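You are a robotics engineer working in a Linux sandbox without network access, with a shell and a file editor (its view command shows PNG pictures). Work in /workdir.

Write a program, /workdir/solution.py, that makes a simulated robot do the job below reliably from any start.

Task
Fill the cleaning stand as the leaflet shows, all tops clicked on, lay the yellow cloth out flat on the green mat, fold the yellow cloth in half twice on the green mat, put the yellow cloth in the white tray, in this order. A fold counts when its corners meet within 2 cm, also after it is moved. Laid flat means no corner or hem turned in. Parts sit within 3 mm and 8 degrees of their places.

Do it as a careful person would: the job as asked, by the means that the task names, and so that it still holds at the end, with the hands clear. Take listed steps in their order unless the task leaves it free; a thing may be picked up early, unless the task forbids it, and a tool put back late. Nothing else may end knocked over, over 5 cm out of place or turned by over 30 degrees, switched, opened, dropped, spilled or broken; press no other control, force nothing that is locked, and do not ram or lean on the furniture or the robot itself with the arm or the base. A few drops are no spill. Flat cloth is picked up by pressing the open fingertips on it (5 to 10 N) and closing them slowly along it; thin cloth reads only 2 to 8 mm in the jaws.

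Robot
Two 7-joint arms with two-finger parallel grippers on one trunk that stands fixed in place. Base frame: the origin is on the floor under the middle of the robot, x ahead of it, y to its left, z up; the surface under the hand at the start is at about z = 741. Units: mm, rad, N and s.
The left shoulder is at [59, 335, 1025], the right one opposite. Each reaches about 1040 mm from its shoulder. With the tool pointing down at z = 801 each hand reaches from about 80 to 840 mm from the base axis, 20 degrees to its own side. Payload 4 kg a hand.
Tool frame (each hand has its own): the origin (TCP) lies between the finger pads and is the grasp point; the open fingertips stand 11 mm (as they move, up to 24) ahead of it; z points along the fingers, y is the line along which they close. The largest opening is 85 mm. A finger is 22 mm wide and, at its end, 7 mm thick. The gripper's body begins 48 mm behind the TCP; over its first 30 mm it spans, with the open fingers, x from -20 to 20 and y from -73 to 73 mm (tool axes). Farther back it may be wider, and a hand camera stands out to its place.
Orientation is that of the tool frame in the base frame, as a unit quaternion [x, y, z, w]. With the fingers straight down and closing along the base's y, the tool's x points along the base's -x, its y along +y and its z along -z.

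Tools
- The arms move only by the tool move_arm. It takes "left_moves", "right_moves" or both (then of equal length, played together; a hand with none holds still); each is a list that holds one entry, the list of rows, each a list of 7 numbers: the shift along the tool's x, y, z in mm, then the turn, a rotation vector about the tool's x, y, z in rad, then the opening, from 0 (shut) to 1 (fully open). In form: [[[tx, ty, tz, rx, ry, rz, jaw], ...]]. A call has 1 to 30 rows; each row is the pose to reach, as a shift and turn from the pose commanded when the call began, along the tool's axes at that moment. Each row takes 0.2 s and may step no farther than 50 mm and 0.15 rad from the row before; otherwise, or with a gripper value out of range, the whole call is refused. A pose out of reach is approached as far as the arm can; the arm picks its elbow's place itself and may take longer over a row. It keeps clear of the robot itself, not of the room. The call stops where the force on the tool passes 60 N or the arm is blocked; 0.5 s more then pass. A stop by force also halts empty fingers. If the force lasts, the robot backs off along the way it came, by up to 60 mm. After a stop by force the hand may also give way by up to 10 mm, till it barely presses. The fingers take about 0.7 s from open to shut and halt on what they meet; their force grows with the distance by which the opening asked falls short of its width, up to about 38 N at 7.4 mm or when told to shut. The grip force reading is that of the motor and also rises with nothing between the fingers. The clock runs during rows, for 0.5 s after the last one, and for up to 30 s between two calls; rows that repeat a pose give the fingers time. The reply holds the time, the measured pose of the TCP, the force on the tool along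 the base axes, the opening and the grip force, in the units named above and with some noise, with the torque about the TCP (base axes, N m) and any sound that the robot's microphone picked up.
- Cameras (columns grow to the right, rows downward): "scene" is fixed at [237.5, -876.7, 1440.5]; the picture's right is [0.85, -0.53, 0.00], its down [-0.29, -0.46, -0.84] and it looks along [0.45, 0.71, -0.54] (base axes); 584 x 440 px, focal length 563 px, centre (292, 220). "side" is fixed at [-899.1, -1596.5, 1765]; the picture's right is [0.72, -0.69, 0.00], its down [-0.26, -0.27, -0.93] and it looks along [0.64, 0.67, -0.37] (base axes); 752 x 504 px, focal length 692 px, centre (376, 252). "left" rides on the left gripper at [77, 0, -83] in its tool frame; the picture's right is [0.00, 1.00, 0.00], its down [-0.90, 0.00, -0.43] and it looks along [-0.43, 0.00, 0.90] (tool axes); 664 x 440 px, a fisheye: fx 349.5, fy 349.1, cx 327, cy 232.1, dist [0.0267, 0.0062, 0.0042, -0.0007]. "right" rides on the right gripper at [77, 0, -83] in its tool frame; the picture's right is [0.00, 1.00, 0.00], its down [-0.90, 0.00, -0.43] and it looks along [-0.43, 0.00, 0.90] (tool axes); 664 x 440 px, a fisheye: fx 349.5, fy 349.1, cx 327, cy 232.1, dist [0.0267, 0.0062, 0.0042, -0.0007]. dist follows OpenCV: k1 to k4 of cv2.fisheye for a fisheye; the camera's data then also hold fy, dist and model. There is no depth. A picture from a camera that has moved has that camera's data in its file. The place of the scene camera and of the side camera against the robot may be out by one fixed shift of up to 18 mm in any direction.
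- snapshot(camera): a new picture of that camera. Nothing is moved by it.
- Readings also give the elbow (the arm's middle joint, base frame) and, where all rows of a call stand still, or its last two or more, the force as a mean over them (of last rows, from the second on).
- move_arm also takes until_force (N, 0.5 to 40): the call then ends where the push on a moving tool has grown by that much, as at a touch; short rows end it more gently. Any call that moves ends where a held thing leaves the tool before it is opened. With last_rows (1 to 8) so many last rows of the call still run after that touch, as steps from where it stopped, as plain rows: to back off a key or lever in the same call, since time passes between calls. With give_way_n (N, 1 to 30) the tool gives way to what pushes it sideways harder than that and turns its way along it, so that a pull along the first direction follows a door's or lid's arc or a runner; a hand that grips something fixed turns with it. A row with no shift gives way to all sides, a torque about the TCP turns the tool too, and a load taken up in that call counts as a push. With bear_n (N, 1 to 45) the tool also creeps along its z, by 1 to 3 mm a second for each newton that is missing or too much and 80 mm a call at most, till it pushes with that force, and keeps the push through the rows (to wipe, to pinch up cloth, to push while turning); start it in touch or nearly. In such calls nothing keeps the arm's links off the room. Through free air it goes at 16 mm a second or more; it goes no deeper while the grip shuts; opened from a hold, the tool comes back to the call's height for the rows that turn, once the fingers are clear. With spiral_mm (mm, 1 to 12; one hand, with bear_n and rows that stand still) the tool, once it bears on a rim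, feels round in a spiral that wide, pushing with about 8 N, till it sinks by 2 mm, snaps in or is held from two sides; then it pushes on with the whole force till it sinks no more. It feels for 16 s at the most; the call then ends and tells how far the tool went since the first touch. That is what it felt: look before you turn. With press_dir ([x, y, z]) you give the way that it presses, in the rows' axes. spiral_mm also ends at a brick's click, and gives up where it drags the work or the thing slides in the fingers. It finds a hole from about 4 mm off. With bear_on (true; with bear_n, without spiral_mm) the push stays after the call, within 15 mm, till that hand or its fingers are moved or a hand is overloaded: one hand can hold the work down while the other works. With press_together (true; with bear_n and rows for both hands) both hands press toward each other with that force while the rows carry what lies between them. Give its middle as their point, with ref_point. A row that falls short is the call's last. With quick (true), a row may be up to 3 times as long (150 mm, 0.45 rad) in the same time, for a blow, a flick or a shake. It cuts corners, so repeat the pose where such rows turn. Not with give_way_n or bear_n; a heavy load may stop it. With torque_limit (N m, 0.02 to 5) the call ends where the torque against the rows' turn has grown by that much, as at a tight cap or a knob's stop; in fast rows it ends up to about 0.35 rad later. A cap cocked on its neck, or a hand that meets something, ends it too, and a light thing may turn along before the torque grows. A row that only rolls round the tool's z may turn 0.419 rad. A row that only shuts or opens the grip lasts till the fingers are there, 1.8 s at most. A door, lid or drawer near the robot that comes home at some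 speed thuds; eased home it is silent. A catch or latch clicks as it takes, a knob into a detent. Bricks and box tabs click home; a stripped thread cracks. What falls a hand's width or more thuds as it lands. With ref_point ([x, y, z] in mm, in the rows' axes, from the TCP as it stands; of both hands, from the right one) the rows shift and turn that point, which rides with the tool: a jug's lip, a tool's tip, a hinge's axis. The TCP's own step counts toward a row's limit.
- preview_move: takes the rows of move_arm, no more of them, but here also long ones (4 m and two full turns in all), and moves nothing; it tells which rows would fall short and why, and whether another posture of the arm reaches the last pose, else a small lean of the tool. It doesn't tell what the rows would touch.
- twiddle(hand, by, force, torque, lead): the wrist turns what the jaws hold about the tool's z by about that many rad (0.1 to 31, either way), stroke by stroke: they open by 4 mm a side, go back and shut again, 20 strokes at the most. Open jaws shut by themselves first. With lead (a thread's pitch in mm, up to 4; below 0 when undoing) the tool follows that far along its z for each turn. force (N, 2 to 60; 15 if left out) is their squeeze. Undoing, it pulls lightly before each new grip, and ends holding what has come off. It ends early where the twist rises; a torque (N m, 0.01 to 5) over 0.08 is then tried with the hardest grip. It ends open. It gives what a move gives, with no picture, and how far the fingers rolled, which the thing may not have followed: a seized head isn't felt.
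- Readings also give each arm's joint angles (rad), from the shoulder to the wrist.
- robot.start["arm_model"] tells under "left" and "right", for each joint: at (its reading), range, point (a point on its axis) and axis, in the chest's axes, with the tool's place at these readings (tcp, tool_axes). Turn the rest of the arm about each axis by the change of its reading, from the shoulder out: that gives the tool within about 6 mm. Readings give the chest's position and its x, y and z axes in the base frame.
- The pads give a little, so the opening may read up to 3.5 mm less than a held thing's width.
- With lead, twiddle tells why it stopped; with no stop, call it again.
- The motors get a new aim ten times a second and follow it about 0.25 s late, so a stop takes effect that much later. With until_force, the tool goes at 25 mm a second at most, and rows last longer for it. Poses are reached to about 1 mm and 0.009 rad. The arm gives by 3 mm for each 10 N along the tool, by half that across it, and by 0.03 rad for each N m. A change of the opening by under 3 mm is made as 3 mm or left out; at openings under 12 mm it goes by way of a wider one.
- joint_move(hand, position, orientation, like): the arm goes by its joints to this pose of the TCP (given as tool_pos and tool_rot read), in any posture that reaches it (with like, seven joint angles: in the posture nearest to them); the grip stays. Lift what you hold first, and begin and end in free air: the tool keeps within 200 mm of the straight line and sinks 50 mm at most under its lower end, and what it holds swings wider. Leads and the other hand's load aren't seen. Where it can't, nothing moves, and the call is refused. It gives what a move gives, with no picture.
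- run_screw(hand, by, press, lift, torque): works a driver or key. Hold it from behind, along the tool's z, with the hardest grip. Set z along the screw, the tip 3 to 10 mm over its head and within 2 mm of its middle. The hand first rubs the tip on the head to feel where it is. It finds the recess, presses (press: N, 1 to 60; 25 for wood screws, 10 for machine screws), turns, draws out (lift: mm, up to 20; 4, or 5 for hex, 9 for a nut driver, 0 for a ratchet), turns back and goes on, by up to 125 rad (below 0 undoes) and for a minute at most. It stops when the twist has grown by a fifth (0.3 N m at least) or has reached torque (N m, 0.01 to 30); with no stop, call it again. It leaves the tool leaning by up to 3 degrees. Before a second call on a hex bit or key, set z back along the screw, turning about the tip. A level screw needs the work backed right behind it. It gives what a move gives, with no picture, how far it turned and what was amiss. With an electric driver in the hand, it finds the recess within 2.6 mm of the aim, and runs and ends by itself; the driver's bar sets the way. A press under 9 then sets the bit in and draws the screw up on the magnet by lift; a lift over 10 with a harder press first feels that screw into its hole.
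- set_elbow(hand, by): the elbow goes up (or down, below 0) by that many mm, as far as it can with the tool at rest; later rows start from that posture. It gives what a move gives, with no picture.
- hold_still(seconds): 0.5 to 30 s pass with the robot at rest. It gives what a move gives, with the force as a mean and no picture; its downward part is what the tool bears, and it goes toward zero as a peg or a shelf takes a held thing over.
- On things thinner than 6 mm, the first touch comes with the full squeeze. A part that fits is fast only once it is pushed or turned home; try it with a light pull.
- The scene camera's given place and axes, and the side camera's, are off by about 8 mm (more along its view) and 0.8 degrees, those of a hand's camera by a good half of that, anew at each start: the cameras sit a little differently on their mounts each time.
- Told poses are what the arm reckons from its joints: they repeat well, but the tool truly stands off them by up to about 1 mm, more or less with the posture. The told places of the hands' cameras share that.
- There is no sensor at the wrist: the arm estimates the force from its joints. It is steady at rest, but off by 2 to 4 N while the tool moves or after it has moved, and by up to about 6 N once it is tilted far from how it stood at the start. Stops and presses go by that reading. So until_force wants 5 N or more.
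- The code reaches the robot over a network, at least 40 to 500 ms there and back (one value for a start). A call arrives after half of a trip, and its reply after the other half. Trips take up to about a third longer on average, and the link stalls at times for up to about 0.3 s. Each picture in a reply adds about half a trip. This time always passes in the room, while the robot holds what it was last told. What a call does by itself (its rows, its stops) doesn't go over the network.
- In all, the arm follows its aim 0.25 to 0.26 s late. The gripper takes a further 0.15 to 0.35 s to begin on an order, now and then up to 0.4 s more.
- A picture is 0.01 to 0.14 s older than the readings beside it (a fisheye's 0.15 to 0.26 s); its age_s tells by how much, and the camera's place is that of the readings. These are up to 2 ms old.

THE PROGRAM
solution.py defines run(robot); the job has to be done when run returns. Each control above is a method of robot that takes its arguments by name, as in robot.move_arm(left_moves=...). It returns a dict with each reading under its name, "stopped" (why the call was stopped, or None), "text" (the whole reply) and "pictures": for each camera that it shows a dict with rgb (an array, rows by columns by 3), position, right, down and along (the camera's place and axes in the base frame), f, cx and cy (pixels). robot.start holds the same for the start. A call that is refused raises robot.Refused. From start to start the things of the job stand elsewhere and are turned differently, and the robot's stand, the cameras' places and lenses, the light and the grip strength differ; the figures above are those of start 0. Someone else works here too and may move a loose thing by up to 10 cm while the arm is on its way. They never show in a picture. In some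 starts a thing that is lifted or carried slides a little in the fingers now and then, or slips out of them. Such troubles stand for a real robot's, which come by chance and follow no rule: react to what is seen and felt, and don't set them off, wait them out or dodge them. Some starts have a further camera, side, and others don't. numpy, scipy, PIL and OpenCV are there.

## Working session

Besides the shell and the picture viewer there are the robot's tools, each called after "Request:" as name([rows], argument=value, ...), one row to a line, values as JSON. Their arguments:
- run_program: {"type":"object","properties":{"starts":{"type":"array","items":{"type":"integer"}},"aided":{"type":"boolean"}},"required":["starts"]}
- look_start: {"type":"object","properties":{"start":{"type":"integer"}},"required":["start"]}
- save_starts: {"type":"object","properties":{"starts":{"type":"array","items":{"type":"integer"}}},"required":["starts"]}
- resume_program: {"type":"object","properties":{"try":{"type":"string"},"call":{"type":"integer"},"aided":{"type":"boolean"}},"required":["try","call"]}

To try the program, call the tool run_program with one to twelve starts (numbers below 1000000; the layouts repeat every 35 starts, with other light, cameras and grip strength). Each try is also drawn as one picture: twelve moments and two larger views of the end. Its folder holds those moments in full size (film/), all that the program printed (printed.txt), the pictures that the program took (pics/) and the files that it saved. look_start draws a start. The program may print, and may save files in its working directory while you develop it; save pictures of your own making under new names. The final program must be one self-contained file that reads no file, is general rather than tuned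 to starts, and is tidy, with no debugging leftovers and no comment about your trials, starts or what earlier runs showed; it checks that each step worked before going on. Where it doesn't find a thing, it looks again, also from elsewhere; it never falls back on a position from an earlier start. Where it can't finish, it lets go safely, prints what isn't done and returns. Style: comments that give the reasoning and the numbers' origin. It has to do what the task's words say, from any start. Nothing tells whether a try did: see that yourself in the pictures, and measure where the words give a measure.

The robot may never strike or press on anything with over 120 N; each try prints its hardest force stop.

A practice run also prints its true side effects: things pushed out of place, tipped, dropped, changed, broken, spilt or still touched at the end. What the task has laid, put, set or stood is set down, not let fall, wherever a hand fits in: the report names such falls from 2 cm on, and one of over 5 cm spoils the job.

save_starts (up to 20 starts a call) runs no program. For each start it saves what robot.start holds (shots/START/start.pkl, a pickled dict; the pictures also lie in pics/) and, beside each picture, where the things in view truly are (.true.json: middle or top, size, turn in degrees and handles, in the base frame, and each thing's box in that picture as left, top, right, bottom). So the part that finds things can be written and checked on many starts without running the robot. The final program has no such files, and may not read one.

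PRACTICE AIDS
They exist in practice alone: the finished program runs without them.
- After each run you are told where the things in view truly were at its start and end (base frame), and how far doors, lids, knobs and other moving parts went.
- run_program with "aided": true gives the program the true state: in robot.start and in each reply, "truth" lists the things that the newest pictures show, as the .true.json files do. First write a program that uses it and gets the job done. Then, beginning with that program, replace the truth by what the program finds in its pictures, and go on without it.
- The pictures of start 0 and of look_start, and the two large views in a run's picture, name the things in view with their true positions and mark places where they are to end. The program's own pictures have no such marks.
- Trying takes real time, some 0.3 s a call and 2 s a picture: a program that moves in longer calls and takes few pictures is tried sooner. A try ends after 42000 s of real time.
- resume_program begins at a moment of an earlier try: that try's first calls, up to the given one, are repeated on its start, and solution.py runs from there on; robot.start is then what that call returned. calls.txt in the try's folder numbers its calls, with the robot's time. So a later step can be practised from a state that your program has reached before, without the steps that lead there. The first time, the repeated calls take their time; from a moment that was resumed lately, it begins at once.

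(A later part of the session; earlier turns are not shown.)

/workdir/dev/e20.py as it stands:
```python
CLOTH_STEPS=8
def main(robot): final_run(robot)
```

Request:
run_program(starts=[8,12,18,29,34,2,27,28,19,21], aided=true)

```text
start 8: the program ran to its end; ended at 922 s after 427 calls; force stops 0; side effects: none; picture: runs/052_start8/film.png
truly, at the start (base frame, mm): screen spray bottle middle [467.0, 432.0, 784.0], turned -62.0 degrees; dust blower bulb middle [555.0, 476.0, 781.0], turned -126.0 degrees; glue remover bottle middle [453.0, 381.0, 774.0], turned -95.0 degrees; swab tube middle [534.0, 419.0, 777.0], turned 174.0 degrees; lens brush middle [518.0, 337.0, 775.0], turned -111.0 degrees; spray cap middle [632.0, 564.0, 753.0], turned 165.0 degrees; blower nozzle middle [403.0, 457.0, 748.0], turned 156.0 degrees; dropper cap middle [428.0, 506.0, 749.0], turned -87.0 degrees; swab cap middle [401.0, 329.0, 749.0], turned 140.0 degrees; yellow cloth middle [404.0, -278.0, 758.0], its own corners [[491.0, -264.0, 749.0], [449.0, -336.0, 741.0], [324.0, -280.0, 741.0], [343.0, -167.0, 741.0]], 31% lying open; green mat top [584.0, 97.0, 742.0], turned -96.0 degrees; tray top [845.0, -238.0, 744.0], turned -84.0 degrees; cleaning stand middle [690.0, 417.0, 755.0], turned -96.0 degrees
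truly, at the end (base frame, mm): screen spray bottle middle [698.0, 493.0, 792.0], turned -87.0 degrees; dust blower bulb middle [692.0, 439.0, 789.0], turned -120.0 degrees; glue remover bottle middle [687.0, 392.0, 782.0], turned -93.0 degrees; swab tube middle [683.0, 358.0, 785.0], turned 173.0 degrees; lens brush middle [680.0, 328.0, 783.0], turned -111.0 degrees; spray cap middle [698.0, 493.0, 827.0], turned 163.0 degrees; blower nozzle middle [403.0, 457.0, 748.0], turned 156.0 degrees; dropper cap middle [687.0, 392.0, 811.0], turned -85.0 degrees; swab cap middle [683.0, 358.0, 817.0], turned 129.0 degrees; yellow cloth middle [404.0, -278.0, 758.0], its own corners [[491.0, -264.0, 749.0], [449.0, -336.0, 741.0], [324.0, -280.0, 741.0], [343.0, -167.0, 741.0]], 31% lying open; green mat top [584.0, 97.0, 742.0], turned -96.0 degrees; tray top [845.0, -238.0, 744.0], turned -84.0 degrees; teal mailer left inner wall middle [452.0, -504.0, 742.0], turned to 0.0 degrees (shut 90.0, open 0.0); teal mailer left wall top middle [448.0, -541.0, 742.0], turned to 0.0 degrees (shut 90.0, open 0.0); teal mailer left outer wall middle [443.0, -578.0, 742.0], turned to 0.0 degrees (shut 90.0, open 0.0); teal mailer left front ear middle [343.0, -575.0, 742.0], turned to -0.0 degrees (shut 90.0, open 0.0)
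truly, parts that move: teal mailer left inner wall turns from 90 (shut) to 0 (open) degrees: 0 at the start, 0 to 0 on the way, 0 at the end; teal mailer left wall top turns from 90 (shut) to 0 (open) degrees: 0 at the start, 0 to 0 on the way, 0 at the end; teal mailer left outer wall turns from 90 (shut) to 0 (open) degrees: 0 at the start, 0 to 0 on the way, 0 at the end; teal mailer left front ear turns from 90 (shut) to 0 (open) degrees: -0 at the start, -0 to -0 on the way, -0 at the end; teal mailer front wall turns from 90 (shut) to 0 (open) degrees: 0 at the start, 0 to 0 on the way, 0 at the end; teal mailer left lid wing turns from 90 (shut) to 0 (open) degrees: 0 at the start, 0 to 0 on the way, 0 at the end; teal mailer left back ear turns from 90 (shut) to 0 (open) degrees: 0 at the start, 0 to 0 on the way, 0 at the end
real 822 s; Not done: fill the cleaning stand; spread, fold and put away the yellow cloth. Reason: the left elbow would come too near the wall.

start 12: the program ran to its end; ended at 2098 s after 851 calls; force stops 0; side effects: none; picture: runs/052_start12/film.png
truly, at the start (base frame, mm): screen spray bottle middle [586.0, 414.0, 777.0], turned 96.0 degrees; dust blower bulb middle [614.0, 477.0, 773.0], turned 0.0 degrees; glue remover bottle middle [599.0, 313.0, 766.0], turned 58.0 degrees; swab tube middle [519.0, 390.0, 769.0], turned -94.0 degrees; lens brush middle [454.0, 269.0, 767.0], turned -102.0 degrees; spray cap middle [607.0, 230.0, 745.0], turned -116.0 degrees; blower nozzle middle [515.0, 310.0, 740.0], turned -163.0 degrees; dropper cap middle [484.0, 228.0, 741.0], turned -71.0 degrees; swab cap middle [473.0, 374.0, 741.0], turned 146.0 degrees; yellow cloth middle [557.0, -347.0, 749.0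], its own corners [[640.0, -328.0, 733.0], [601.0, -403.0, 734.0], [479.0, -362.0, 733.0], [492.0, -232.0, 733.0]], 32% lying open; green mat top [638.0, 7.0, 734.0], turned -91.0 degrees; tray top [838.0, -325.0, 736.0], turned -59.0 degrees; cleaning stand middle [714.0, 335.0, 747.0], turned -91.0 degrees; white tray middle [838.0, -325.0, 745.0], turned -59.0 degrees
truly, at the end (base frame, mm): screen spray bottle middle [716.0, 412.0, 784.0], turned 109.0 degrees; dust blower bulb middle [714.0, 359.0, 781.0], turned -2.0 degrees; glue remover bottle middle [713.0, 311.0, 774.0], turned 57.0 degrees; swab tube middle [712.0, 276.0, 777.0], turned -94.0 degrees; lens brush middle [712.0, 246.0, 775.0], turned -102.0 degrees; spray cap middle [716.0, 412.0, 820.0], turned -116.0 degrees; blower nozzle middle [715.0, 359.0, 835.0], turned -101.0 degrees; dropper cap middle [713.0, 311.0, 803.0], turned -102.0 degrees; swab cap middle [712.0, 276.0, 810.0], turned 146.0 degrees; yellow cloth middle [836.0, -315.0, 742.0], its own corners [[759.0, -256.0, 753.0], [750.0, -277.0, 737.0], [750.0, -275.0, 739.0], [762.0, -250.0, 753.0]], 27% lying open; green mat top [638.0, 7.0, 734.0], turned -91.0 degrees; tray top [838.0, -325.0, 736.0], turned -59.0 degrees; teal mailer left inner wall middle [562.0, -604.0, 734.0], turned to 0.0 degrees (shut 90.0, open 0.0); teal mailer left front ear middle [461.0, -685.0, 734.0], turned to -0.0 degrees (shut 90.0, open 0.0); teal mailer left wall top middle [562.0, -641.0, 734.0], turned to 0.0 degrees (shut 90.0, open 0.0); teal mailer left outer wall middle [561.0, -679.0, 734.0], turned to 0.0 degrees (shut 90.0, open 0.0)
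truly, parts that move: teal mailer left inner wall turns from 90 (shut) to 0 (open) degrees: 0 at the start, 0 to 0 on the way, 0 at the end; teal mailer left front ear turns from 90 (shut) to 0 (open) degrees: -0 at the start, -0 to -0 on the way, -0 at the end; teal mailer left wall top turns from 90 (shut) to 0 (open) degrees: 0 at the start, 0 to 0 on the way, 0 at the end; teal mailer left outer wall turns from 90 (shut) to 0 (open) degrees: 0 at the start, 0 to 0 on the way, 0 at the end; teal mailer left back ear turns from 90 (shut) to 0 (open) degrees: 0 at the start, 0 to 0 on the way, 0 at the end; teal mailer left lid wing turns from 90 (shut) to 0 (open) degrees: 0 at the start, 0 to 0 on the way, 0 at the end
real 3797 s; Done.

start 18: the program ran to its end; ended at 1157 s after 518 calls; force stops 0; side effects: none; picture: runs/052_start18/film.png
truly, at the start (base frame, mm): screen spray bottle middle [554.0, 491.0, 786.0], turned 7.0 degrees; dust blower bulb middle [519.0, 273.0, 782.0], turned 8.0 degrees; glue remover bottle middle [449.0, 331.0, 776.0], turned -83.0 degrees; swab tube middle [442.0, 259.0, 779.0], turned 60.0 degrees; lens brush middle [402.0, 248.0, 776.0], turned -54.0 degrees; spray cap middle [436.0, 486.0, 755.0], turned -53.0 degrees; blower nozzle middle [360.0, 275.0, 750.0], turned -101.0 degrees; dropper cap middle [477.0, 396.0, 751.0], turned -107.0 degrees; swab cap middle [530.0, 220.0, 751.0], turned -65.0 degrees; yellow cloth middle [496.0, -381.0, 759.0], its own corners [[576.0, -338.0, 743.0], [554.0, -423.0, 743.0], [423.0, -419.0, 743.0], [396.0, -291.0, 743.0]], 33% lying open; green mat top [588.0, 10.0, 744.0], turned -86.0 degrees; tray top [898.0, -285.0, 746.0], turned -69.0 degrees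; cleaning stand middle [635.0, 344.0, 757.0], turned -86.0 degrees
truly, at the end (base frame, mm): screen spray bottle middle [629.0, 421.0, 794.0], turned 7.0 degrees; dust blower bulb middle [634.0, 367.0, 790.0], turned 8.0 degrees; glue remover bottle middle [638.0, 319.0, 784.0], turned -83.0 degrees; swab tube middle [640.0, 285.0, 787.0], turned 104.0 degrees; lens brush middle [641.0, 255.0, 784.0], turned -54.0 degrees; spray cap middle [629.0, 421.0, 829.0], turned -52.0 degrees; blower nozzle middle [635.0, 367.0, 844.0], turned 50.0 degrees; dropper cap middle [638.0, 319.0, 813.0], turned -100.0 degrees; swab cap middle [640.0, 285.0, 819.0], turned -66.0 degrees; yellow cloth middle [898.0, -279.0, 751.0], its own corners [[827.0, -209.0, 748.0], [827.0, -210.0, 754.0], [819.0, -225.0, 747.0], [817.0, -223.0, 750.0]], 26% lying open; green mat top [588.0, 10.0, 744.0], turned -86.0 degrees; tray top [898.0, -285.0, 746.0], turned -69.0 degrees; teal mailer left inner wall middle [566.0, -604.0, 743.0], turned to 0.0 degrees (shut 90.0, open 0.0); teal mailer left front ear middle [472.0, -694.0, 743.0], turned to -0.0 degrees (shut 90.0, open 0.0); teal mailer left wall top middle [568.0, -642.0, 743.0], turned to 0.0 degrees (shut 90.0, open 0.0); teal mailer left outer wall middle [571.0, -679.0, 743.0], turned to 0.0 degrees (shut 90.0, open 0.0)
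truly, parts that move: teal mailer left inner wall turns from 90 (shut) to 0 (open) degrees: 0 at the start, 0 to 0 on the way, 0 at the end; teal mailer left front ear turns from 90 (shut) to 0 (open) degrees: -0 at the start, -0 to -0 on the way, -0 at the end; teal mailer left wall top turns from 90 (shut) to 0 (open) degrees: 0 at the start, 0 to 0 on the way, 0 at the end; teal mailer left outer wall turns from 90 (shut) to 0 (open) degrees: 0 at the start, 0 to 0 on the way, 0 at the end; teal mailer left back ear turns from 90 (shut) to 0 (open) degrees: 0 at the start, 0 to 0 on the way, 0 at the end; teal mailer left lid wing turns from 90 (shut) to 0 (open) degrees: 0 at the start, 0 to 0 on the way, 0 at the end
real 1624 s; Done.

start 29: the program ran to its end; ended at 1352 s after 633 calls; force stops 0; side effects: cl cloth on the floor; picture: runs/052_start29/film.png
truly, at the start (base frame, mm): screen spray bottle middle [560.0, 422.0, 787.0], turned -122.0 degrees; dust blower bulb middle [367.0, 205.0, 784.0], turned 138.0 degrees; glue remover bottle middle [454.0, 434.0, 777.0], turned 0.0 degrees; swab tube middle [522.0, 200.0, 780.0], turned -94.0 degrees; lens brush middle [425.0, 263.0, 778.0], turned -134.0 degrees; spray cap middle [603.0, 248.0, 756.0], turned 43.0 degrees; blower nozzle middle [588.0, 331.0, 751.0], turned 163.0 degrees; dropper cap middle [470.0, 222.0, 752.0], turned 84.0 degrees; swab cap middle [470.0, 387.0, 752.0], turned -40.0 degrees; yellow cloth middle [444.0, -417.0, 760.0], its own corners [[529.0, -385.0, 744.0], [506.0, -467.0, 745.0], [374.0, -437.0, 744.0], [349.0, -326.0, 744.0]], 31% lying open; green mat top [570.0, -34.0, 745.0], turned -96.0 degrees; tray top [756.0, -412.0, 747.0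], turned -107.0 degrees; cleaning stand middle [675.0, 287.0, 758.0], turned -96.0 degrees; white tray middle [756.0, -412.0, 756.0], turned -107.0 degrees
truly, at the end (base frame, mm): screen spray bottle middle [682.0, 362.0, 795.0], turned -123.0 degrees; dust blower bulb middle [676.0, 309.0, 792.0], turned 129.0 degrees; glue remover bottle middle [671.0, 262.0, 785.0], turned 2.0 degrees; swab tube middle [668.0, 226.0, 788.0], turned -94.0 degrees; lens brush middle [664.0, 197.0, 786.0], turned -134.0 degrees; spray cap middle [682.0, 362.0, 830.0], turned -37.0 degrees; dropper cap middle [671.0, 262.0, 814.0], turned 67.0 degrees; yellow cloth middle [334.0, -107.0, 17.0], its own corners [[245.0, -56.0, 4.0], [348.0, -229.0, 4.0], [403.0, -106.0, 4.0], [213.0, -140.0, 4.0]], 30% lying open; green mat top [570.0, -34.0, 745.0], turned -96.0 degrees; tray top [756.0, -412.0, 747.0], turned -107.0 degrees; teal mailer left inner wall middle [440.0, -635.0, 745.0], turned to 0.0 degrees (shut 90.0, open 0.0); teal mailer left wall top middle [436.0, -672.0, 745.0], turned to 0.0 degrees (shut 90.0, open 0.0); teal mailer left outer wall middle [432.0, -710.0, 745.0], turned to 0.0 degrees (shut 90.0, open 0.0); teal mailer left front ear middle [332.0, -707.0, 745.0], turned to -0.0 degrees (shut 90.0, open 0.0); teal mailer left back ear middle [530.0, -729.0, 745.0], turned to 0.0 degrees (shut 90.0, open 0.0)
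truly, parts that move: teal mailer left inner wall turns from 90 (shut) to 0 (open) degrees: 0 at the start, 0 to 0 on the way, 0 at the end; teal mailer left wall top turns from 90 (shut) to 0 (open) degrees: 0 at the start, 0 to 0 on the way, 0 at the end; teal mailer left outer wall turns from 90 (shut) to 0 (open) degrees: 0 at the start, 0 to 0 on the way, 0 at the end; teal mailer left front ear turns from 90 (shut) to 0 (open) degrees: -0 at the start, -0 to -0 on the way, -0 at the end; teal mailer left back ear turns from 90 (shut) to 0 (open) degrees: 0 at the start, 0 to 0 on the way, 0 at the end
real 2335 s; Not done: spread, fold and put away the yellow cloth. Reason: the yellow cloth is not in view.

start 34: the program ran to its end; ended at 1552 s after 606 calls; force stops 0; side effects: none; picture: runs/052_start34/film.png
truly, at the start (base frame, mm): screen spray bottle middle [358.0, 433.0, 787.0], turned 78.0 degrees; dust blower bulb middle [351.0, 515.0, 784.0], turned 54.0 degrees; glue remover bottle middle [548.0, 365.0, 777.0], turned -46.0 degrees; swab tube middle [351.0, 345.0, 780.0], turned 133.0 degrees; lens brush middle [415.0, 354.0, 778.0], turned -101.0 degrees; spray cap middle [429.0, 510.0, 756.0], turned 168.0 degrees; blower nozzle middle [544.0, 459.0, 751.0], turned -99.0 degrees; dropper cap middle [487.0, 334.0, 752.0], turned 158.0 degrees; swab cap middle [424.0, 394.0, 752.0], turned -18.0 degrees; yellow cloth middle [528.0, -239.0, 761.0], its own corners [[609.0, -187.0, 744.0], [599.0, -276.0, 745.0], [468.0, -269.0, 745.0], [416.0, -164.0, 744.0]], 30% lying open; green mat top [576.0, 101.0, 745.0], turned -85.0 degrees; tray top [802.0, -235.0, 747.0], turned -68.0 degrees; cleaning stand middle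 [619.0, 436.0, 758.0], turned -85.0 degrees; leaflet middle [901.0, 275.0, 876.0], turned -87.0 degrees
truly, at the end (base frame, mm): screen spray bottle middle [614.0, 511.0, 795.0], turned 79.0 degrees; dust blower bulb middle [618.0, 457.0, 792.0], turned 47.0 degrees; glue remover bottle middle [621.0, 410.0, 785.0], turned -47.0 degrees; swab tube middle [624.0, 375.0, 788.0], turned 159.0 degrees; lens brush middle [626.0, 345.0, 786.0], turned -100.0 degrees; spray cap middle [614.0, 511.0, 830.0], turned 169.0 degrees; dropper cap middle [621.0, 410.0, 814.0], turned 81.0 degrees; yellow cloth middle [800.0, -225.0, 752.0], its own corners [[728.0, -167.0, 750.0], [728.0, -154.0, 748.0], [733.0, -152.0, 751.0], [725.0, -168.0, 748.0]], 26% lying open; green mat top [576.0, 101.0, 745.0], turned -85.0 degrees; tray top [802.0, -235.0, 747.0], turned -68.0 degrees; teal mailer left front ear middle [469.0, -605.0, 745.0], turned to -0.0 degrees (shut 90.0, open 0.0); teal mailer left inner wall middle [562.0, -514.0, 745.0], turned to 0.0 degrees (shut 90.0, open 0.0); teal mailer left wall top middle [565.0, -551.0, 745.0], turned to 0.0 degrees (shut 90.0, open 0.0); teal mailer left outer wall middle [568.0, -589.0, 745.0], turned to 0.0 degrees (shut 90.0, open 0.0); teal mailer front wall middle [479.0, -739.0, 745.0], turned to 0.0 degrees (shut 90.0, open 0.0); teal mailer left back ear middle [668.0, -589.0, 745.0], turned to 0.0 degrees (shut 90.0, open 0.0)
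truly, parts that move: teal mailer left front ear turns from 90 (shut) to 0 (open) degrees: -0 at the start, -0 to -0 on the way, -0 at the end; teal mailer left inner wall turns from 90 (shut) to 0 (open) degrees: 0 at the start, 0 to 0 on the way, 0 at the end; teal mailer left wall top turns from 90 (shut) to 0 (open) degrees: 0 at the start, 0 to 0 on the way, 0 at the end; teal mailer left outer wall turns from 90 (shut) to 0 (open) degrees: 0 at the start, 0 to 0 on the way, 0 at the end; teal mailer left back ear turns from 90 (shut) to 0 (open) degrees: 0 at the start, 0 to 0 on the way, 0 at the end; teal mailer left lid wing turns from 90 (shut) to 0 (open) degrees: 0 at the start, 0 to 0 on the way, 0 at the end; teal mailer front wall turns from 90 (shut) to 0 (open) degrees: 0 at the start, 0 to 0 on the way, 0 at the end
real 2086 s; Done.

start 2: the program ran to its end; ended at 1878 s after 851 calls; force stops 0; side effects: cl cloth on the floor; picture: runs/052_start2/film.png
truly, at the start (base frame, mm): screen spray bottle middle [498.0, 389.0, 792.0], turned -56.0 degrees; dust blower bulb middle [583.0, 349.0, 789.0], turned -86.0 degrees; glue remover bottle middle [502.0, 451.0, 782.0], turned -27.0 degrees; swab tube middle [458.0, 500.0, 785.0], turned -160.0 degrees; lens brush middle [522.0, 280.0, 783.0], turned -80.0 degrees; spray cap middle [598.0, 441.0, 761.0], turned -77.0 degrees; blower nozzle middle [514.0, 523.0, 756.0], turned -177.0 degrees; dropper cap middle [473.0, 311.0, 757.0], turned 106.0 degrees; swab cap middle [575.0, 289.0, 757.0], turned 1.0 degrees; yellow cloth middle [616.0, -276.0, 767.0], its own corners [[705.0, -249.0, 749.0], [658.0, -325.0, 749.0], [533.0, -290.0, 749.0], [615.0, -180.0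, 749.0]], 29% lying open; green mat top [650.0, 62.0, 750.0], turned -85.0 degrees; tray top [901.0, -247.0, 752.0], turned -55.0 degrees; cleaning stand middle [692.0, 397.0, 763.0], turned -85.0 degrees
truly, at the end (base frame, mm): screen spray bottle middle [684.0, 472.0, 800.0], turned -57.0 degrees; dust blower bulb middle [689.0, 419.0, 797.0], turned -89.0 degrees; glue remover bottle middle [694.0, 371.0, 790.0], turned -27.0 degrees; swab tube middle [696.0, 336.0, 793.0], turned -161.0 degrees; lens brush middle [698.0, 306.0, 791.0], turned -81.0 degrees; spray cap middle [684.0, 472.0, 835.0], turned -125.0 degrees; blower nozzle middle [689.0, 419.0, 850.0], turned -92.0 degrees; dropper cap middle [694.0, 371.0, 819.0], turned -113.0 degrees; swab cap middle [696.0, 336.0, 825.0], turned 0.0 degrees; yellow cloth middle [449.0, 12.0, 18.0], its own corners [[326.0, 18.0, 15.0], [374.0, -138.0, 9.0], [382.0, 103.0, 13.0], [520.0, 148.0, 17.0]], 38% lying open; green mat top [650.0, 62.0, 750.0], turned -85.0 degrees; tray top [901.0, -247.0, 752.0], turned -55.0 degrees; teal mailer left front ear middle [546.0, -644.0, 750.0], turned to -0.0 degrees (shut 90.0, open 0.0); teal mailer left inner wall middle [638.0, -553.0, 750.0], turned to 0.0 degrees (shut 90.0, open 0.0); teal mailer left wall top middle [641.0, -590.0, 750.0], turned to 0.0 degrees (shut 90.0, open 0.0); teal mailer left outer wall middle [644.0, -628.0, 750.0], turned to 0.0 degrees (shut 90.0, open 0.0)
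truly, parts that move: teal mailer left front ear turns from 90 (shut) to 0 (open) degrees: -0 at the start, -0 to -0 on the way, -0 at the end; teal mailer left inner wall turns from 90 (shut) to 0 (open) degrees: 0 at the start, 0 to 0 on the way, 0 at the end; teal mailer left wall top turns from 90 (shut) to 0 (open) degrees: 0 at the start, 0 to 0 on the way, 0 at the end; teal mailer left outer wall turns from 90 (shut) to 0 (open) degrees: 0 at the start, 0 to 0 on the way, 0 at the end; teal mailer left back ear turns from 90 (shut) to 0 (open) degrees: 0 at the start, 0 to 0 on the way, 0 at the end
real 3211 s; Not done: spread, fold and put away the yellow cloth. Reason: the yellow cloth is not in view.

start 27: the program ran to its end; ended at 1538 s after 677 calls; force stops 0; side effects: cl cloth on the floor; picture: runs/052_start27/film.png
truly, at the start (base frame, mm): screen spray bottle middle [545.0, 510.0, 774.0], turned 120.0 degrees; dust blower bulb middle [614.0, 278.0, 771.0], turned 90.0 degrees; glue remover bottle middle [459.0, 281.0, 764.0], turned 53.0 degrees; swab tube middle [430.0, 418.0, 767.0], turned 6.0 degrees; lens brush middle [581.0, 343.0, 765.0], turned -90.0 degrees; spray cap middle [527.0, 310.0, 743.0], turned 107.0 degrees; blower nozzle middle [530.0, 367.0, 738.0], turned 91.0 degrees; dropper cap middle [481.0, 418.0, 739.0], turned 18.0 degrees; swab cap middle [552.0, 250.0, 739.0], turned 144.0 degrees; yellow cloth middle [538.0, -331.0, 748.0], its own corners [[619.0, -307.0, 731.0], [587.0, -388.0, 732.0], [445.0, -349.0, 731.0], [489.0, -244.0, 731.0]], 26% lying open; green mat top [643.0, -2.0, 732.0], turned -89.0 degrees; tray top [773.0, -364.0, 734.0], turned -101.0 degrees; cleaning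 stand middle [711.0, 329.0, 745.0], turned -89.0 degrees; white tray middle [773.0, -364.0, 743.0], turned -101.0 degrees
truly, at the end (base frame, mm): screen spray bottle middle [708.0, 404.0, 782.0], turned 121.0 degrees; dust blower bulb middle [709.0, 350.0, 779.0], turned 11.0 degrees; glue remover bottle middle [709.0, 302.0, 772.0], turned 53.0 degrees; swab tube middle [711.0, 268.0, 775.0], turned 5.0 degrees; lens brush middle [710.0, 238.0, 773.0], turned -90.0 degrees; spray cap middle [708.0, 404.0, 817.0], turned 107.0 degrees; blower nozzle middle [709.0, 350.0, 832.0], turned -101.0 degrees; dropper cap middle [709.0, 302.0, 801.0], turned -129.0 degrees; swab cap middle [711.0, 268.0, 807.0], turned 145.0 degrees; yellow cloth middle [388.0, -9.0, 4.0], its own corners [[426.0, 58.0, 10.0], [270.0, 19.0, 9.0], [416.0, -145.0, -9.0], [457.0, -9.0, -9.0]], 34% lying open; green mat top [643.0, -2.0, 732.0], turned -89.0 degrees; tray top [773.0, -364.0, 734.0], turned -101.0 degrees; teal mailer left inner wall middle [585.0, -614.0, 732.0], turned to 0.0 degrees (shut 90.0, open 0.0); teal mailer left front ear middle [486.0, -698.0, 732.0], turned to -0.0 degrees (shut 90.0, open 0.0); teal mailer left wall top middle [585.0, -651.0, 732.0], turned to 0.0 degrees (shut 90.0, open 0.0); teal mailer left outer wall middle [586.0, -689.0, 732.0], turned to 0.0 degrees (shut 90.0, open 0.0)
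truly, parts that move: teal mailer left inner wall turns from 90 (shut) to 0 (open) degrees: 0 at the start, 0 to 0 on the way, 0 at the end; teal mailer left front ear turns from 90 (shut) to 0 (open) degrees: -0 at the start, -0 to -0 on the way, -0 at the end; teal mailer left wall top turns from 90 (shut) to 0 (open) degrees: 0 at the start, 0 to 0 on the way, 0 at the end; teal mailer left outer wall turns from 90 (shut) to 0 (open) degrees: 0 at the start, 0 to 0 on the way, 0 at the end; teal mailer left back ear turns from 90 (shut) to 0 (open) degrees: 0 at the start, 0 to 0 on the way, 0 at the end
real 2446 s; Not done: spread, fold and put away the yellow cloth. Reason: the yellow cloth is not in view.

start 28: the program ran to its end; ended at 1208 s after 547 calls; force stops 0; side effects: none; picture: runs/052_start28/film.png
truly, at the start (base frame, mm): screen spray bottle middle [507.0, 320.0, 784.0], turned -172.0 degrees; dust blower bulb middle [643.0, 497.0, 780.0], turned 62.0 degrees; glue remover bottle middle [489.0, 378.0, 773.0], turned 20.0 degrees; swab tube middle [513.0, 591.0, 776.0], turned 7.0 degrees; lens brush middle [533.0, 376.0, 774.0], turned -110.0 degrees; spray cap middle [555.0, 422.0, 752.0], turned 27.0 degrees; blower nozzle middle [600.0, 420.0, 747.0], turned -99.0 degrees; dropper cap middle [430.0, 408.0, 748.0], turned -12.0 degrees; swab cap middle [620.0, 331.0, 748.0], turned -19.0 degrees; yellow cloth middle [556.0, -256.0, 757.0], its own corners [[627.0, -203.0, 740.0], [643.0, -284.0, 740.0], [490.0, -321.0, 740.0], [459.0, -178.0, 740.0]], 32% lying open; green mat top [636.0, 101.0, 741.0], turned -92.0 degrees; tray top [833.0, -263.0, 743.0], turned -75.0 degrees; cleaning stand middle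 [718.0, 428.0, 754.0], turned -92.0 degrees
truly, at the end (base frame, mm): screen spray bottle middle [721.0, 503.0, 791.0], turned 176.0 degrees; dust blower bulb middle [718.0, 448.0, 788.0], turned 87.0 degrees; glue remover bottle middle [716.0, 401.0, 781.0], turned -37.0 degrees; swab tube middle [716.0, 366.0, 784.0], turned 8.0 degrees; lens brush middle [714.0, 337.0, 782.0], turned -110.0 degrees; spray cap middle [721.0, 503.0, 826.0], turned 73.0 degrees; blower nozzle middle [718.0, 448.0, 841.0], turned -110.0 degrees; dropper cap middle [716.0, 401.0, 810.0], turned -85.0 degrees; swab cap middle [716.0, 366.0, 816.0], turned -18.0 degrees; yellow cloth middle [835.0, -246.0, 748.0], its own corners [[795.0, -167.0, 759.0], [792.0, -170.0, 759.0], [777.0, -171.0, 765.0], [776.0, -171.0, 769.0]], 27% lying open; green mat top [636.0, 101.0, 741.0], turned -92.0 degrees; tray top [833.0, -263.0, 743.0], turned -75.0 degrees; teal mailer left front ear middle [446.0, -587.0, 741.0], turned to -0.0 degrees (shut 90.0, open 0.0); teal mailer left inner wall middle [549.0, -508.0, 741.0], turned to 0.0 degrees (shut 90.0, open 0.0); teal mailer left wall top middle [548.0, -545.0, 741.0], turned to 0.0 degrees (shut 90.0, open 0.0); teal mailer left outer wall middle [546.0, -583.0, 741.0], turned to 0.0 degrees (shut 90.0, open 0.0)
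truly, parts that move: teal mailer left front ear turns from 90 (shut) to 0 (open) degrees: -0 at the start, -0 to -0 on the way, -0 at the end; teal mailer left inner wall turns from 90 (shut) to 0 (open) degrees: 0 at the start, 0 to 0 on the way, 0 at the end; teal mailer left wall top turns from 90 (shut) to 0 (open) degrees: 0 at the start, 0 to 0 on the way, 0 at the end; teal mailer left outer wall turns from 90 (shut) to 0 (open) degrees: 0 at the start, 0 to 0 on the way, 0 at the end; teal mailer left back ear turns from 90 (shut) to 0 (open) degrees: 0 at the start, 0 to 0 on the way, 0 at the end; teal mailer left lid wing turns from 90 (shut) to 0 (open) degrees: 0 at the start, 0 to 0 on the way, 0 at the end
real 1704 s; Done.

start 19: the program ran to its end; ended at 1421 s after 622 calls; force stops 0; side effects: cl cloth on the floor; picture: runs/052_start19/film.png
truly, at the start (base frame, mm): screen spray bottle middle [534.0, 416.0, 785.0], turned -32.0 degrees; dust blower bulb middle [532.0, 343.0, 781.0], turned -67.0 degrees; glue remover bottle middle [477.0, 477.0, 775.0], turned 1.0 degrees; swab tube middle [465.0, 337.0, 778.0], turned 81.0 degrees; lens brush middle [485.0, 215.0, 775.0], turned -93.0 degrees; spray cap middle [614.0, 258.0, 754.0], turned -59.0 degrees; blower nozzle middle [602.0, 450.0, 749.0], turned 36.0 degrees; dropper cap middle [711.0, 79.0, 751.0], turned 73.0 degrees; swab cap middle [427.0, 232.0, 750.0], turned -10.0 degrees; yellow cloth middle [509.0, -369.0, 759.0], its own corners [[585.0, -380.0, 742.0], [532.0, -438.0, 743.0], [439.0, -348.0, 742.0], [545.0, -270.0, 742.0]], 23% lying open; green mat top [602.0, -22.0, 743.0], turned -95.0 degrees; tray top [827.0, -375.0, 745.0],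 turned -62.0 degrees; cleaning stand middle [700.0, 301.0, 756.0], turned -95.0 degrees
truly, at the end (base frame, mm): screen spray bottle middle [707.0, 377.0, 793.0], turned -33.0 degrees; dust blower bulb middle [701.0, 324.0, 789.0], turned -49.0 degrees; glue remover bottle middle [698.0, 276.0, 783.0], turned 0.0 degrees; swab tube middle [695.0, 241.0, 786.0], turned 82.0 degrees; lens brush middle [692.0, 211.0, 783.0], turned -94.0 degrees; spray cap middle [707.0, 377.0, 828.0], turned -106.0 degrees; blower nozzle middle [701.0, 324.0, 843.0], turned -165.0 degrees; dropper cap middle [698.0, 276.0, 811.0], turned 51.0 degrees; swab cap middle [695.0, 241.0, 818.0], turned -29.0 degrees; yellow cloth middle [304.0, -14.0, 15.0], its own corners [[314.0, -153.0, 9.0], [372.0, 17.0, 2.0], [250.0, -100.0, 2.0], [255.0, 41.0, 2.0]], 26% lying open; green mat top [602.0, -22.0, 743.0], turned -95.0 degrees; tray top [827.0, -375.0, 745.0], turned -62.0 degrees; teal mailer left inner wall middle [486.0, -626.0, 742.0], turned to 0.0 degrees (shut 90.0, open 0.0); teal mailer left wall top middle [483.0, -663.0, 742.0], turned to 0.0 degrees (shut 90.0, open 0.0); teal mailer left front ear middle [380.0, -700.0, 742.0], turned to -0.0 degrees (shut 90.0, open 0.0); teal mailer left outer wall middle [480.0, -701.0, 742.0], turned to 0.0 degrees (shut 90.0, open 0.0)
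truly, parts that move: teal mailer left inner wall turns from 90 (shut) to 0 (open) degrees: 0 at the start, 0 to 0 on the way, 0 at the end; teal mailer left wall top turns from 90 (shut) to 0 (open) degrees: 0 at the start, 0 to 0 on the way, 0 at the end; teal mailer left front ear turns from 90 (shut) to 0 (open) degrees: -0 at the start, -0 to -0 on the way, -0 at the end; teal mailer left outer wall turns from 90 (shut) to 0 (open) degrees: 0 at the start, 0 to 0 on the way, 0 at the end; teal mailer left back ear turns from 90 (shut) to 0 (open) degrees: 0 at the start, 0 to 0 on the way, 0 at the end
real 2145 s; Not done: spread, fold and put away the yellow cloth. Reason: the yellow cloth is not in view.

start 21: the program ran to its end; ended at 1247 s after 623 calls; force stops 0; side effects: cl cloth on the floor; picture: runs/052_start21/film.png
truly, at the start (base frame, mm): screen spray bottle middle [461.0, 386.0, 780.0], turned 101.0 degrees; dust blower bulb middle [523.0, 490.0, 776.0], turned 164.0 degrees; glue remover bottle middle [591.0, 421.0, 770.0], turned 45.0 degrees; swab tube middle [518.0, 307.0, 773.0], turned 104.0 degrees; lens brush middle [576.0, 303.0, 770.0], turned -112.0 degrees; spray cap middle [649.0, 426.0, 749.0], turned -5.0 degrees; blower nozzle middle [498.0, 236.0, 744.0], turned 173.0 degrees; dropper cap middle [665.0, 497.0, 744.0], turned 150.0 degrees; swab cap middle [645.0, 314.0, 745.0], turned -93.0 degrees; yellow cloth middle [652.0, -413.0, 755.0], its own corners [[720.0, -364.0, 736.0], [729.0, -444.0, 736.0], [590.0, -456.0, 736.0], [637.0, -325.0, 755.0]], 23% lying open; green mat top [687.0, 9.0, 738.0], turned -86.0 degrees; tray top [897.0, -335.0, 740.0], turned -100.0 degrees; cleaning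 stand middle [734.0, 343.0, 751.0], turned -86.0 degrees
truly, at the end (base frame, mm): screen spray bottle middle [728.0, 417.0, 788.0], turned 103.0 degrees; dust blower bulb middle [732.0, 364.0, 784.0], turned 161.0 degrees; glue remover bottle middle [736.0, 316.0, 778.0], turned 43.0 degrees; swab tube middle [737.0, 282.0, 781.0], turned 69.0 degrees; lens brush middle [741.0, 252.0, 778.0], turned -112.0 degrees; spray cap middle [728.0, 417.0, 823.0], turned -41.0 degrees; blower nozzle middle [732.0, 364.0, 838.0], turned -131.0 degrees; dropper cap middle [736.0, 316.0, 806.0], turned 23.0 degrees; swab cap middle [737.0, 282.0, 813.0], turned -80.0 degrees; yellow cloth middle [435.0, -92.0, 8.0], its own corners [[333.0, 26.0, -4.0], [382.0, -186.0, -4.0], [540.0, -91.0, -4.0], [466.0, -167.0, -4.0]], 36% lying open; green mat top [687.0, 9.0, 738.0], turned -86.0 degrees; tray top [897.0, -335.0, 740.0], turned -100.0 degrees; teal mailer left front ear middle [571.0, -696.0, 737.0], turned to -0.0 degrees (shut 90.0, open 0.0); teal mailer left inner wall middle [665.0, -606.0, 737.0], turned to 0.0 degrees (shut 90.0, open 0.0); teal mailer left wall top middle [668.0, -643.0, 737.0], turned to 0.0 degrees (shut 90.0, open 0.0)
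truly, parts that move: teal mailer left front ear turns from 90 (shut) to 0 (open) degrees: -0 at the start, -0 to -0 on the way, -0 at the end; teal mailer left inner wall turns from 90 (shut) to 0 (open) degrees: 0 at the start, 0 to 0 on the way, 0 at the end; teal mailer left wall top turns from 90 (shut) to 0 (open) degrees: 0 at the start, 0 to 0 on the way, 0 at the end; teal mailer left back ear turns from 90 (shut) to 0 (open) degrees: 0 at the start, 0 to 0 on the way, 0 at the end; teal mailer left outer wall turns from 90 (shut) to 0 (open) degrees: 0 at the start, 0 to 0 on the way, 0 at the end
real 2160 s; Not done: spread, fold and put away the yellow cloth. Reason: the yellow cloth is not in view.
```

```bash
cd /workdir; python3 dev/cs.py 52 | cut -c1-1200
```

```text
Traceback (most recent call last):
  File "/workdir/dev/cs.py", line 19, in <module>
    elif w[0]=='in': o.append('in%.0f'%float(w[2]))
                                       ~~~~~^^^^^^
ValueError: could not convert string to float: 'spray'
```

```bash
cd /workdir && sed -i "s/elif w\[0\]=='in':/elif w[:2]==['in','tray']:/" dev/cs.py; python3 dev/cs.py 52 | cut -c1-1200
```

```text
2: stand(1 troubles) | .28#79 r8.4 l2.0 c288 .48#90 P2.3 .58#93 P2.3 .71#97 | 1.00#100 FLAT P2.3/2.3 | .49#106 oh28/23 R(12,2,0.94,0) F1.7/2.0 | .26#123 R(5,4,0.96,1195) r0.0 P2.9 l2.3 c231 r2.0 c268 l2.0 c324 .40#146 P3.2 .39#149 P3.5 .41#153 | .60#156 .63#157 P2.0 l2.0 c277 r2.0 c330 l2.0 c319 .41#182 P3.2 .29#185 P2.3 !(the yellow cloth is not in view) | !(the yellow cloth is not in view) | !(the yellow cloth is not in view) NOT:Reason: the yellow cloth is not in view.
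8: | | | | | | | | | | | | !(eft elbow would come too near the wall) | !(eft elbow would come too near the wall) | !(eft elbow would come too near the wall) | !(eft elbow would come too near the wall) | !(eft elbow would come too near the wall) | !(eft elbow would come too near the wall) NOT:left elbow would come too near the wall.
12: stand(0 troubles) | .31#78 r0.0 P2.0 l2.0 c322 .48#92 P4.0 .40#95 P2.0 .43#99 | .61#102 .62#103 P0.8 !(the cloth is not in the fingers) | .25#106 r4.4 l2.0 c191 r2.0 c303 l2.0 c314 .36#130 P3.2 .40#133 P2.4 .33#137 | .55#140 .59#141 P2.4 l2.0 c239 r2.0 c332 l2.0 c312 .36#168 P3.2 .30#171 P9.6 .50#175 | .98#178 FLAT P2.4/2.4 | .49#184 oh29/19 R(4,3,0.95,0) F2.4/2.0 | .26#201 R(12,3,0.94,0) E7.6 | .26#206 R(6,11,0.92,11) in-2 Done.
18: stand(0 troubles) | .31#71 r0.0 P2.3 l2.0 c324 .49#83 P2.3 .54#86 P2.3 .65#90 | 1.00#93 FLAT P2.3/2.3 | .50#99 oh22/23 R(5,3,0.97,0) F2.3/2.3 | .25#116 R(-4,8,0.98,68) E2.9 | .27#121 R(12,5,0.95,30) in-6 Done.
19: stand(1 troubles) | .21#79 r2.4 l1.9 c304 .32#92 | .38#93 P1.9 l2.9 c186 r1.9 c278 l1.9 c336 .45#117 P1.9 .40#120 P2.4 !(the yellow cloth is not in view) | !(the yellow cloth is not in view) | !(the yellow cloth is not in view) NOT:Reason: the yellow cloth is not in view.
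21: stand(1 troubles) | .23#79 r2.4 l2.8 c163 r2.4 c223 l2.8 c260 r2.0 c263 l1.6 c325 .40#124 P2.8 .37#127 P3.2 !(the yellow cloth is not in view) | !(the yellow cloth is not in view) | !(the yellow cloth is not in view) NOT:Reason: the yellow cloth is not in view.
27: stand(1 troubles) | .25#79 r2.8 l2.1 c298 .44#89 P2.4 .48#92 P2.4 .55#96 | .71#99 P2.4 l2.1 c344 .52#112 P2.1 .29#115 | .33#116 .32#117 r2.4 l2.1 c307 .47#130 P2.1 .43#133 P3.5 !(the yellow cloth is not in view) | !(the yellow cloth is not in view) | !(the yellow cloth is not in view) NOT:Reason: the yellow cloth is not in view.
28: stand(1 troubles) | .31#79 r2.5 l2.1 c316 .47#92 P9.1 .57#95 P2.5 .60#99 | .99#102 FLAT P2.5/2.5 | .49#108 oh25/26 R(3,3,0.96,0) F2.9/2.1 | .25#125 R(1,4,0.98,0) E2.5 | .26#130 R(19,-0.6,0.93,219) in3 Done.
29: stand(0 troubles) | .30#73 r0.0 P2.0 l2.0 c324 .47#85 P6.8 .53#88 P2.3 .52#92 | .70#95 P3.2 l2.0 c275 r1.6 c314 l2.0 c320 .44#120 P2.3 .35#123 P5.2 !(the yellow cloth is not in view) | !(the yellow cloth is not in view) | !(the yellow cloth is not in view) NOT:Reason: the yellow cloth is not in view.
34: stand(2 troubles) | .29#88 r1.6 l2.0 c314 .49#99 P1.6 .57#102 P4.3 .59#106 | .93#109 f1.5 P4.9/6.5 .71#115 | 1.01#118 FLAT P2.3/2.3 | .49#124 oh25/29 R(0.71,3,0.97,0) F2.3/2.0 | .26#141 R(3,6,0.96,1) E3.6 | .25#146 R(3,4,0.96,0) in-1 Done.
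```

```bash
cd /workdir/dev && python3 top.py 6 260 52:2,90,93,97 52:18,83,86,90 52:28,92,95,99 52:34,99,102,106 52:29,85,88,92,95,120,123 52:27,89,92,96,99,112,115 52:12,92,95,99,103 52:19,117,120
```

```text
(no output)
```

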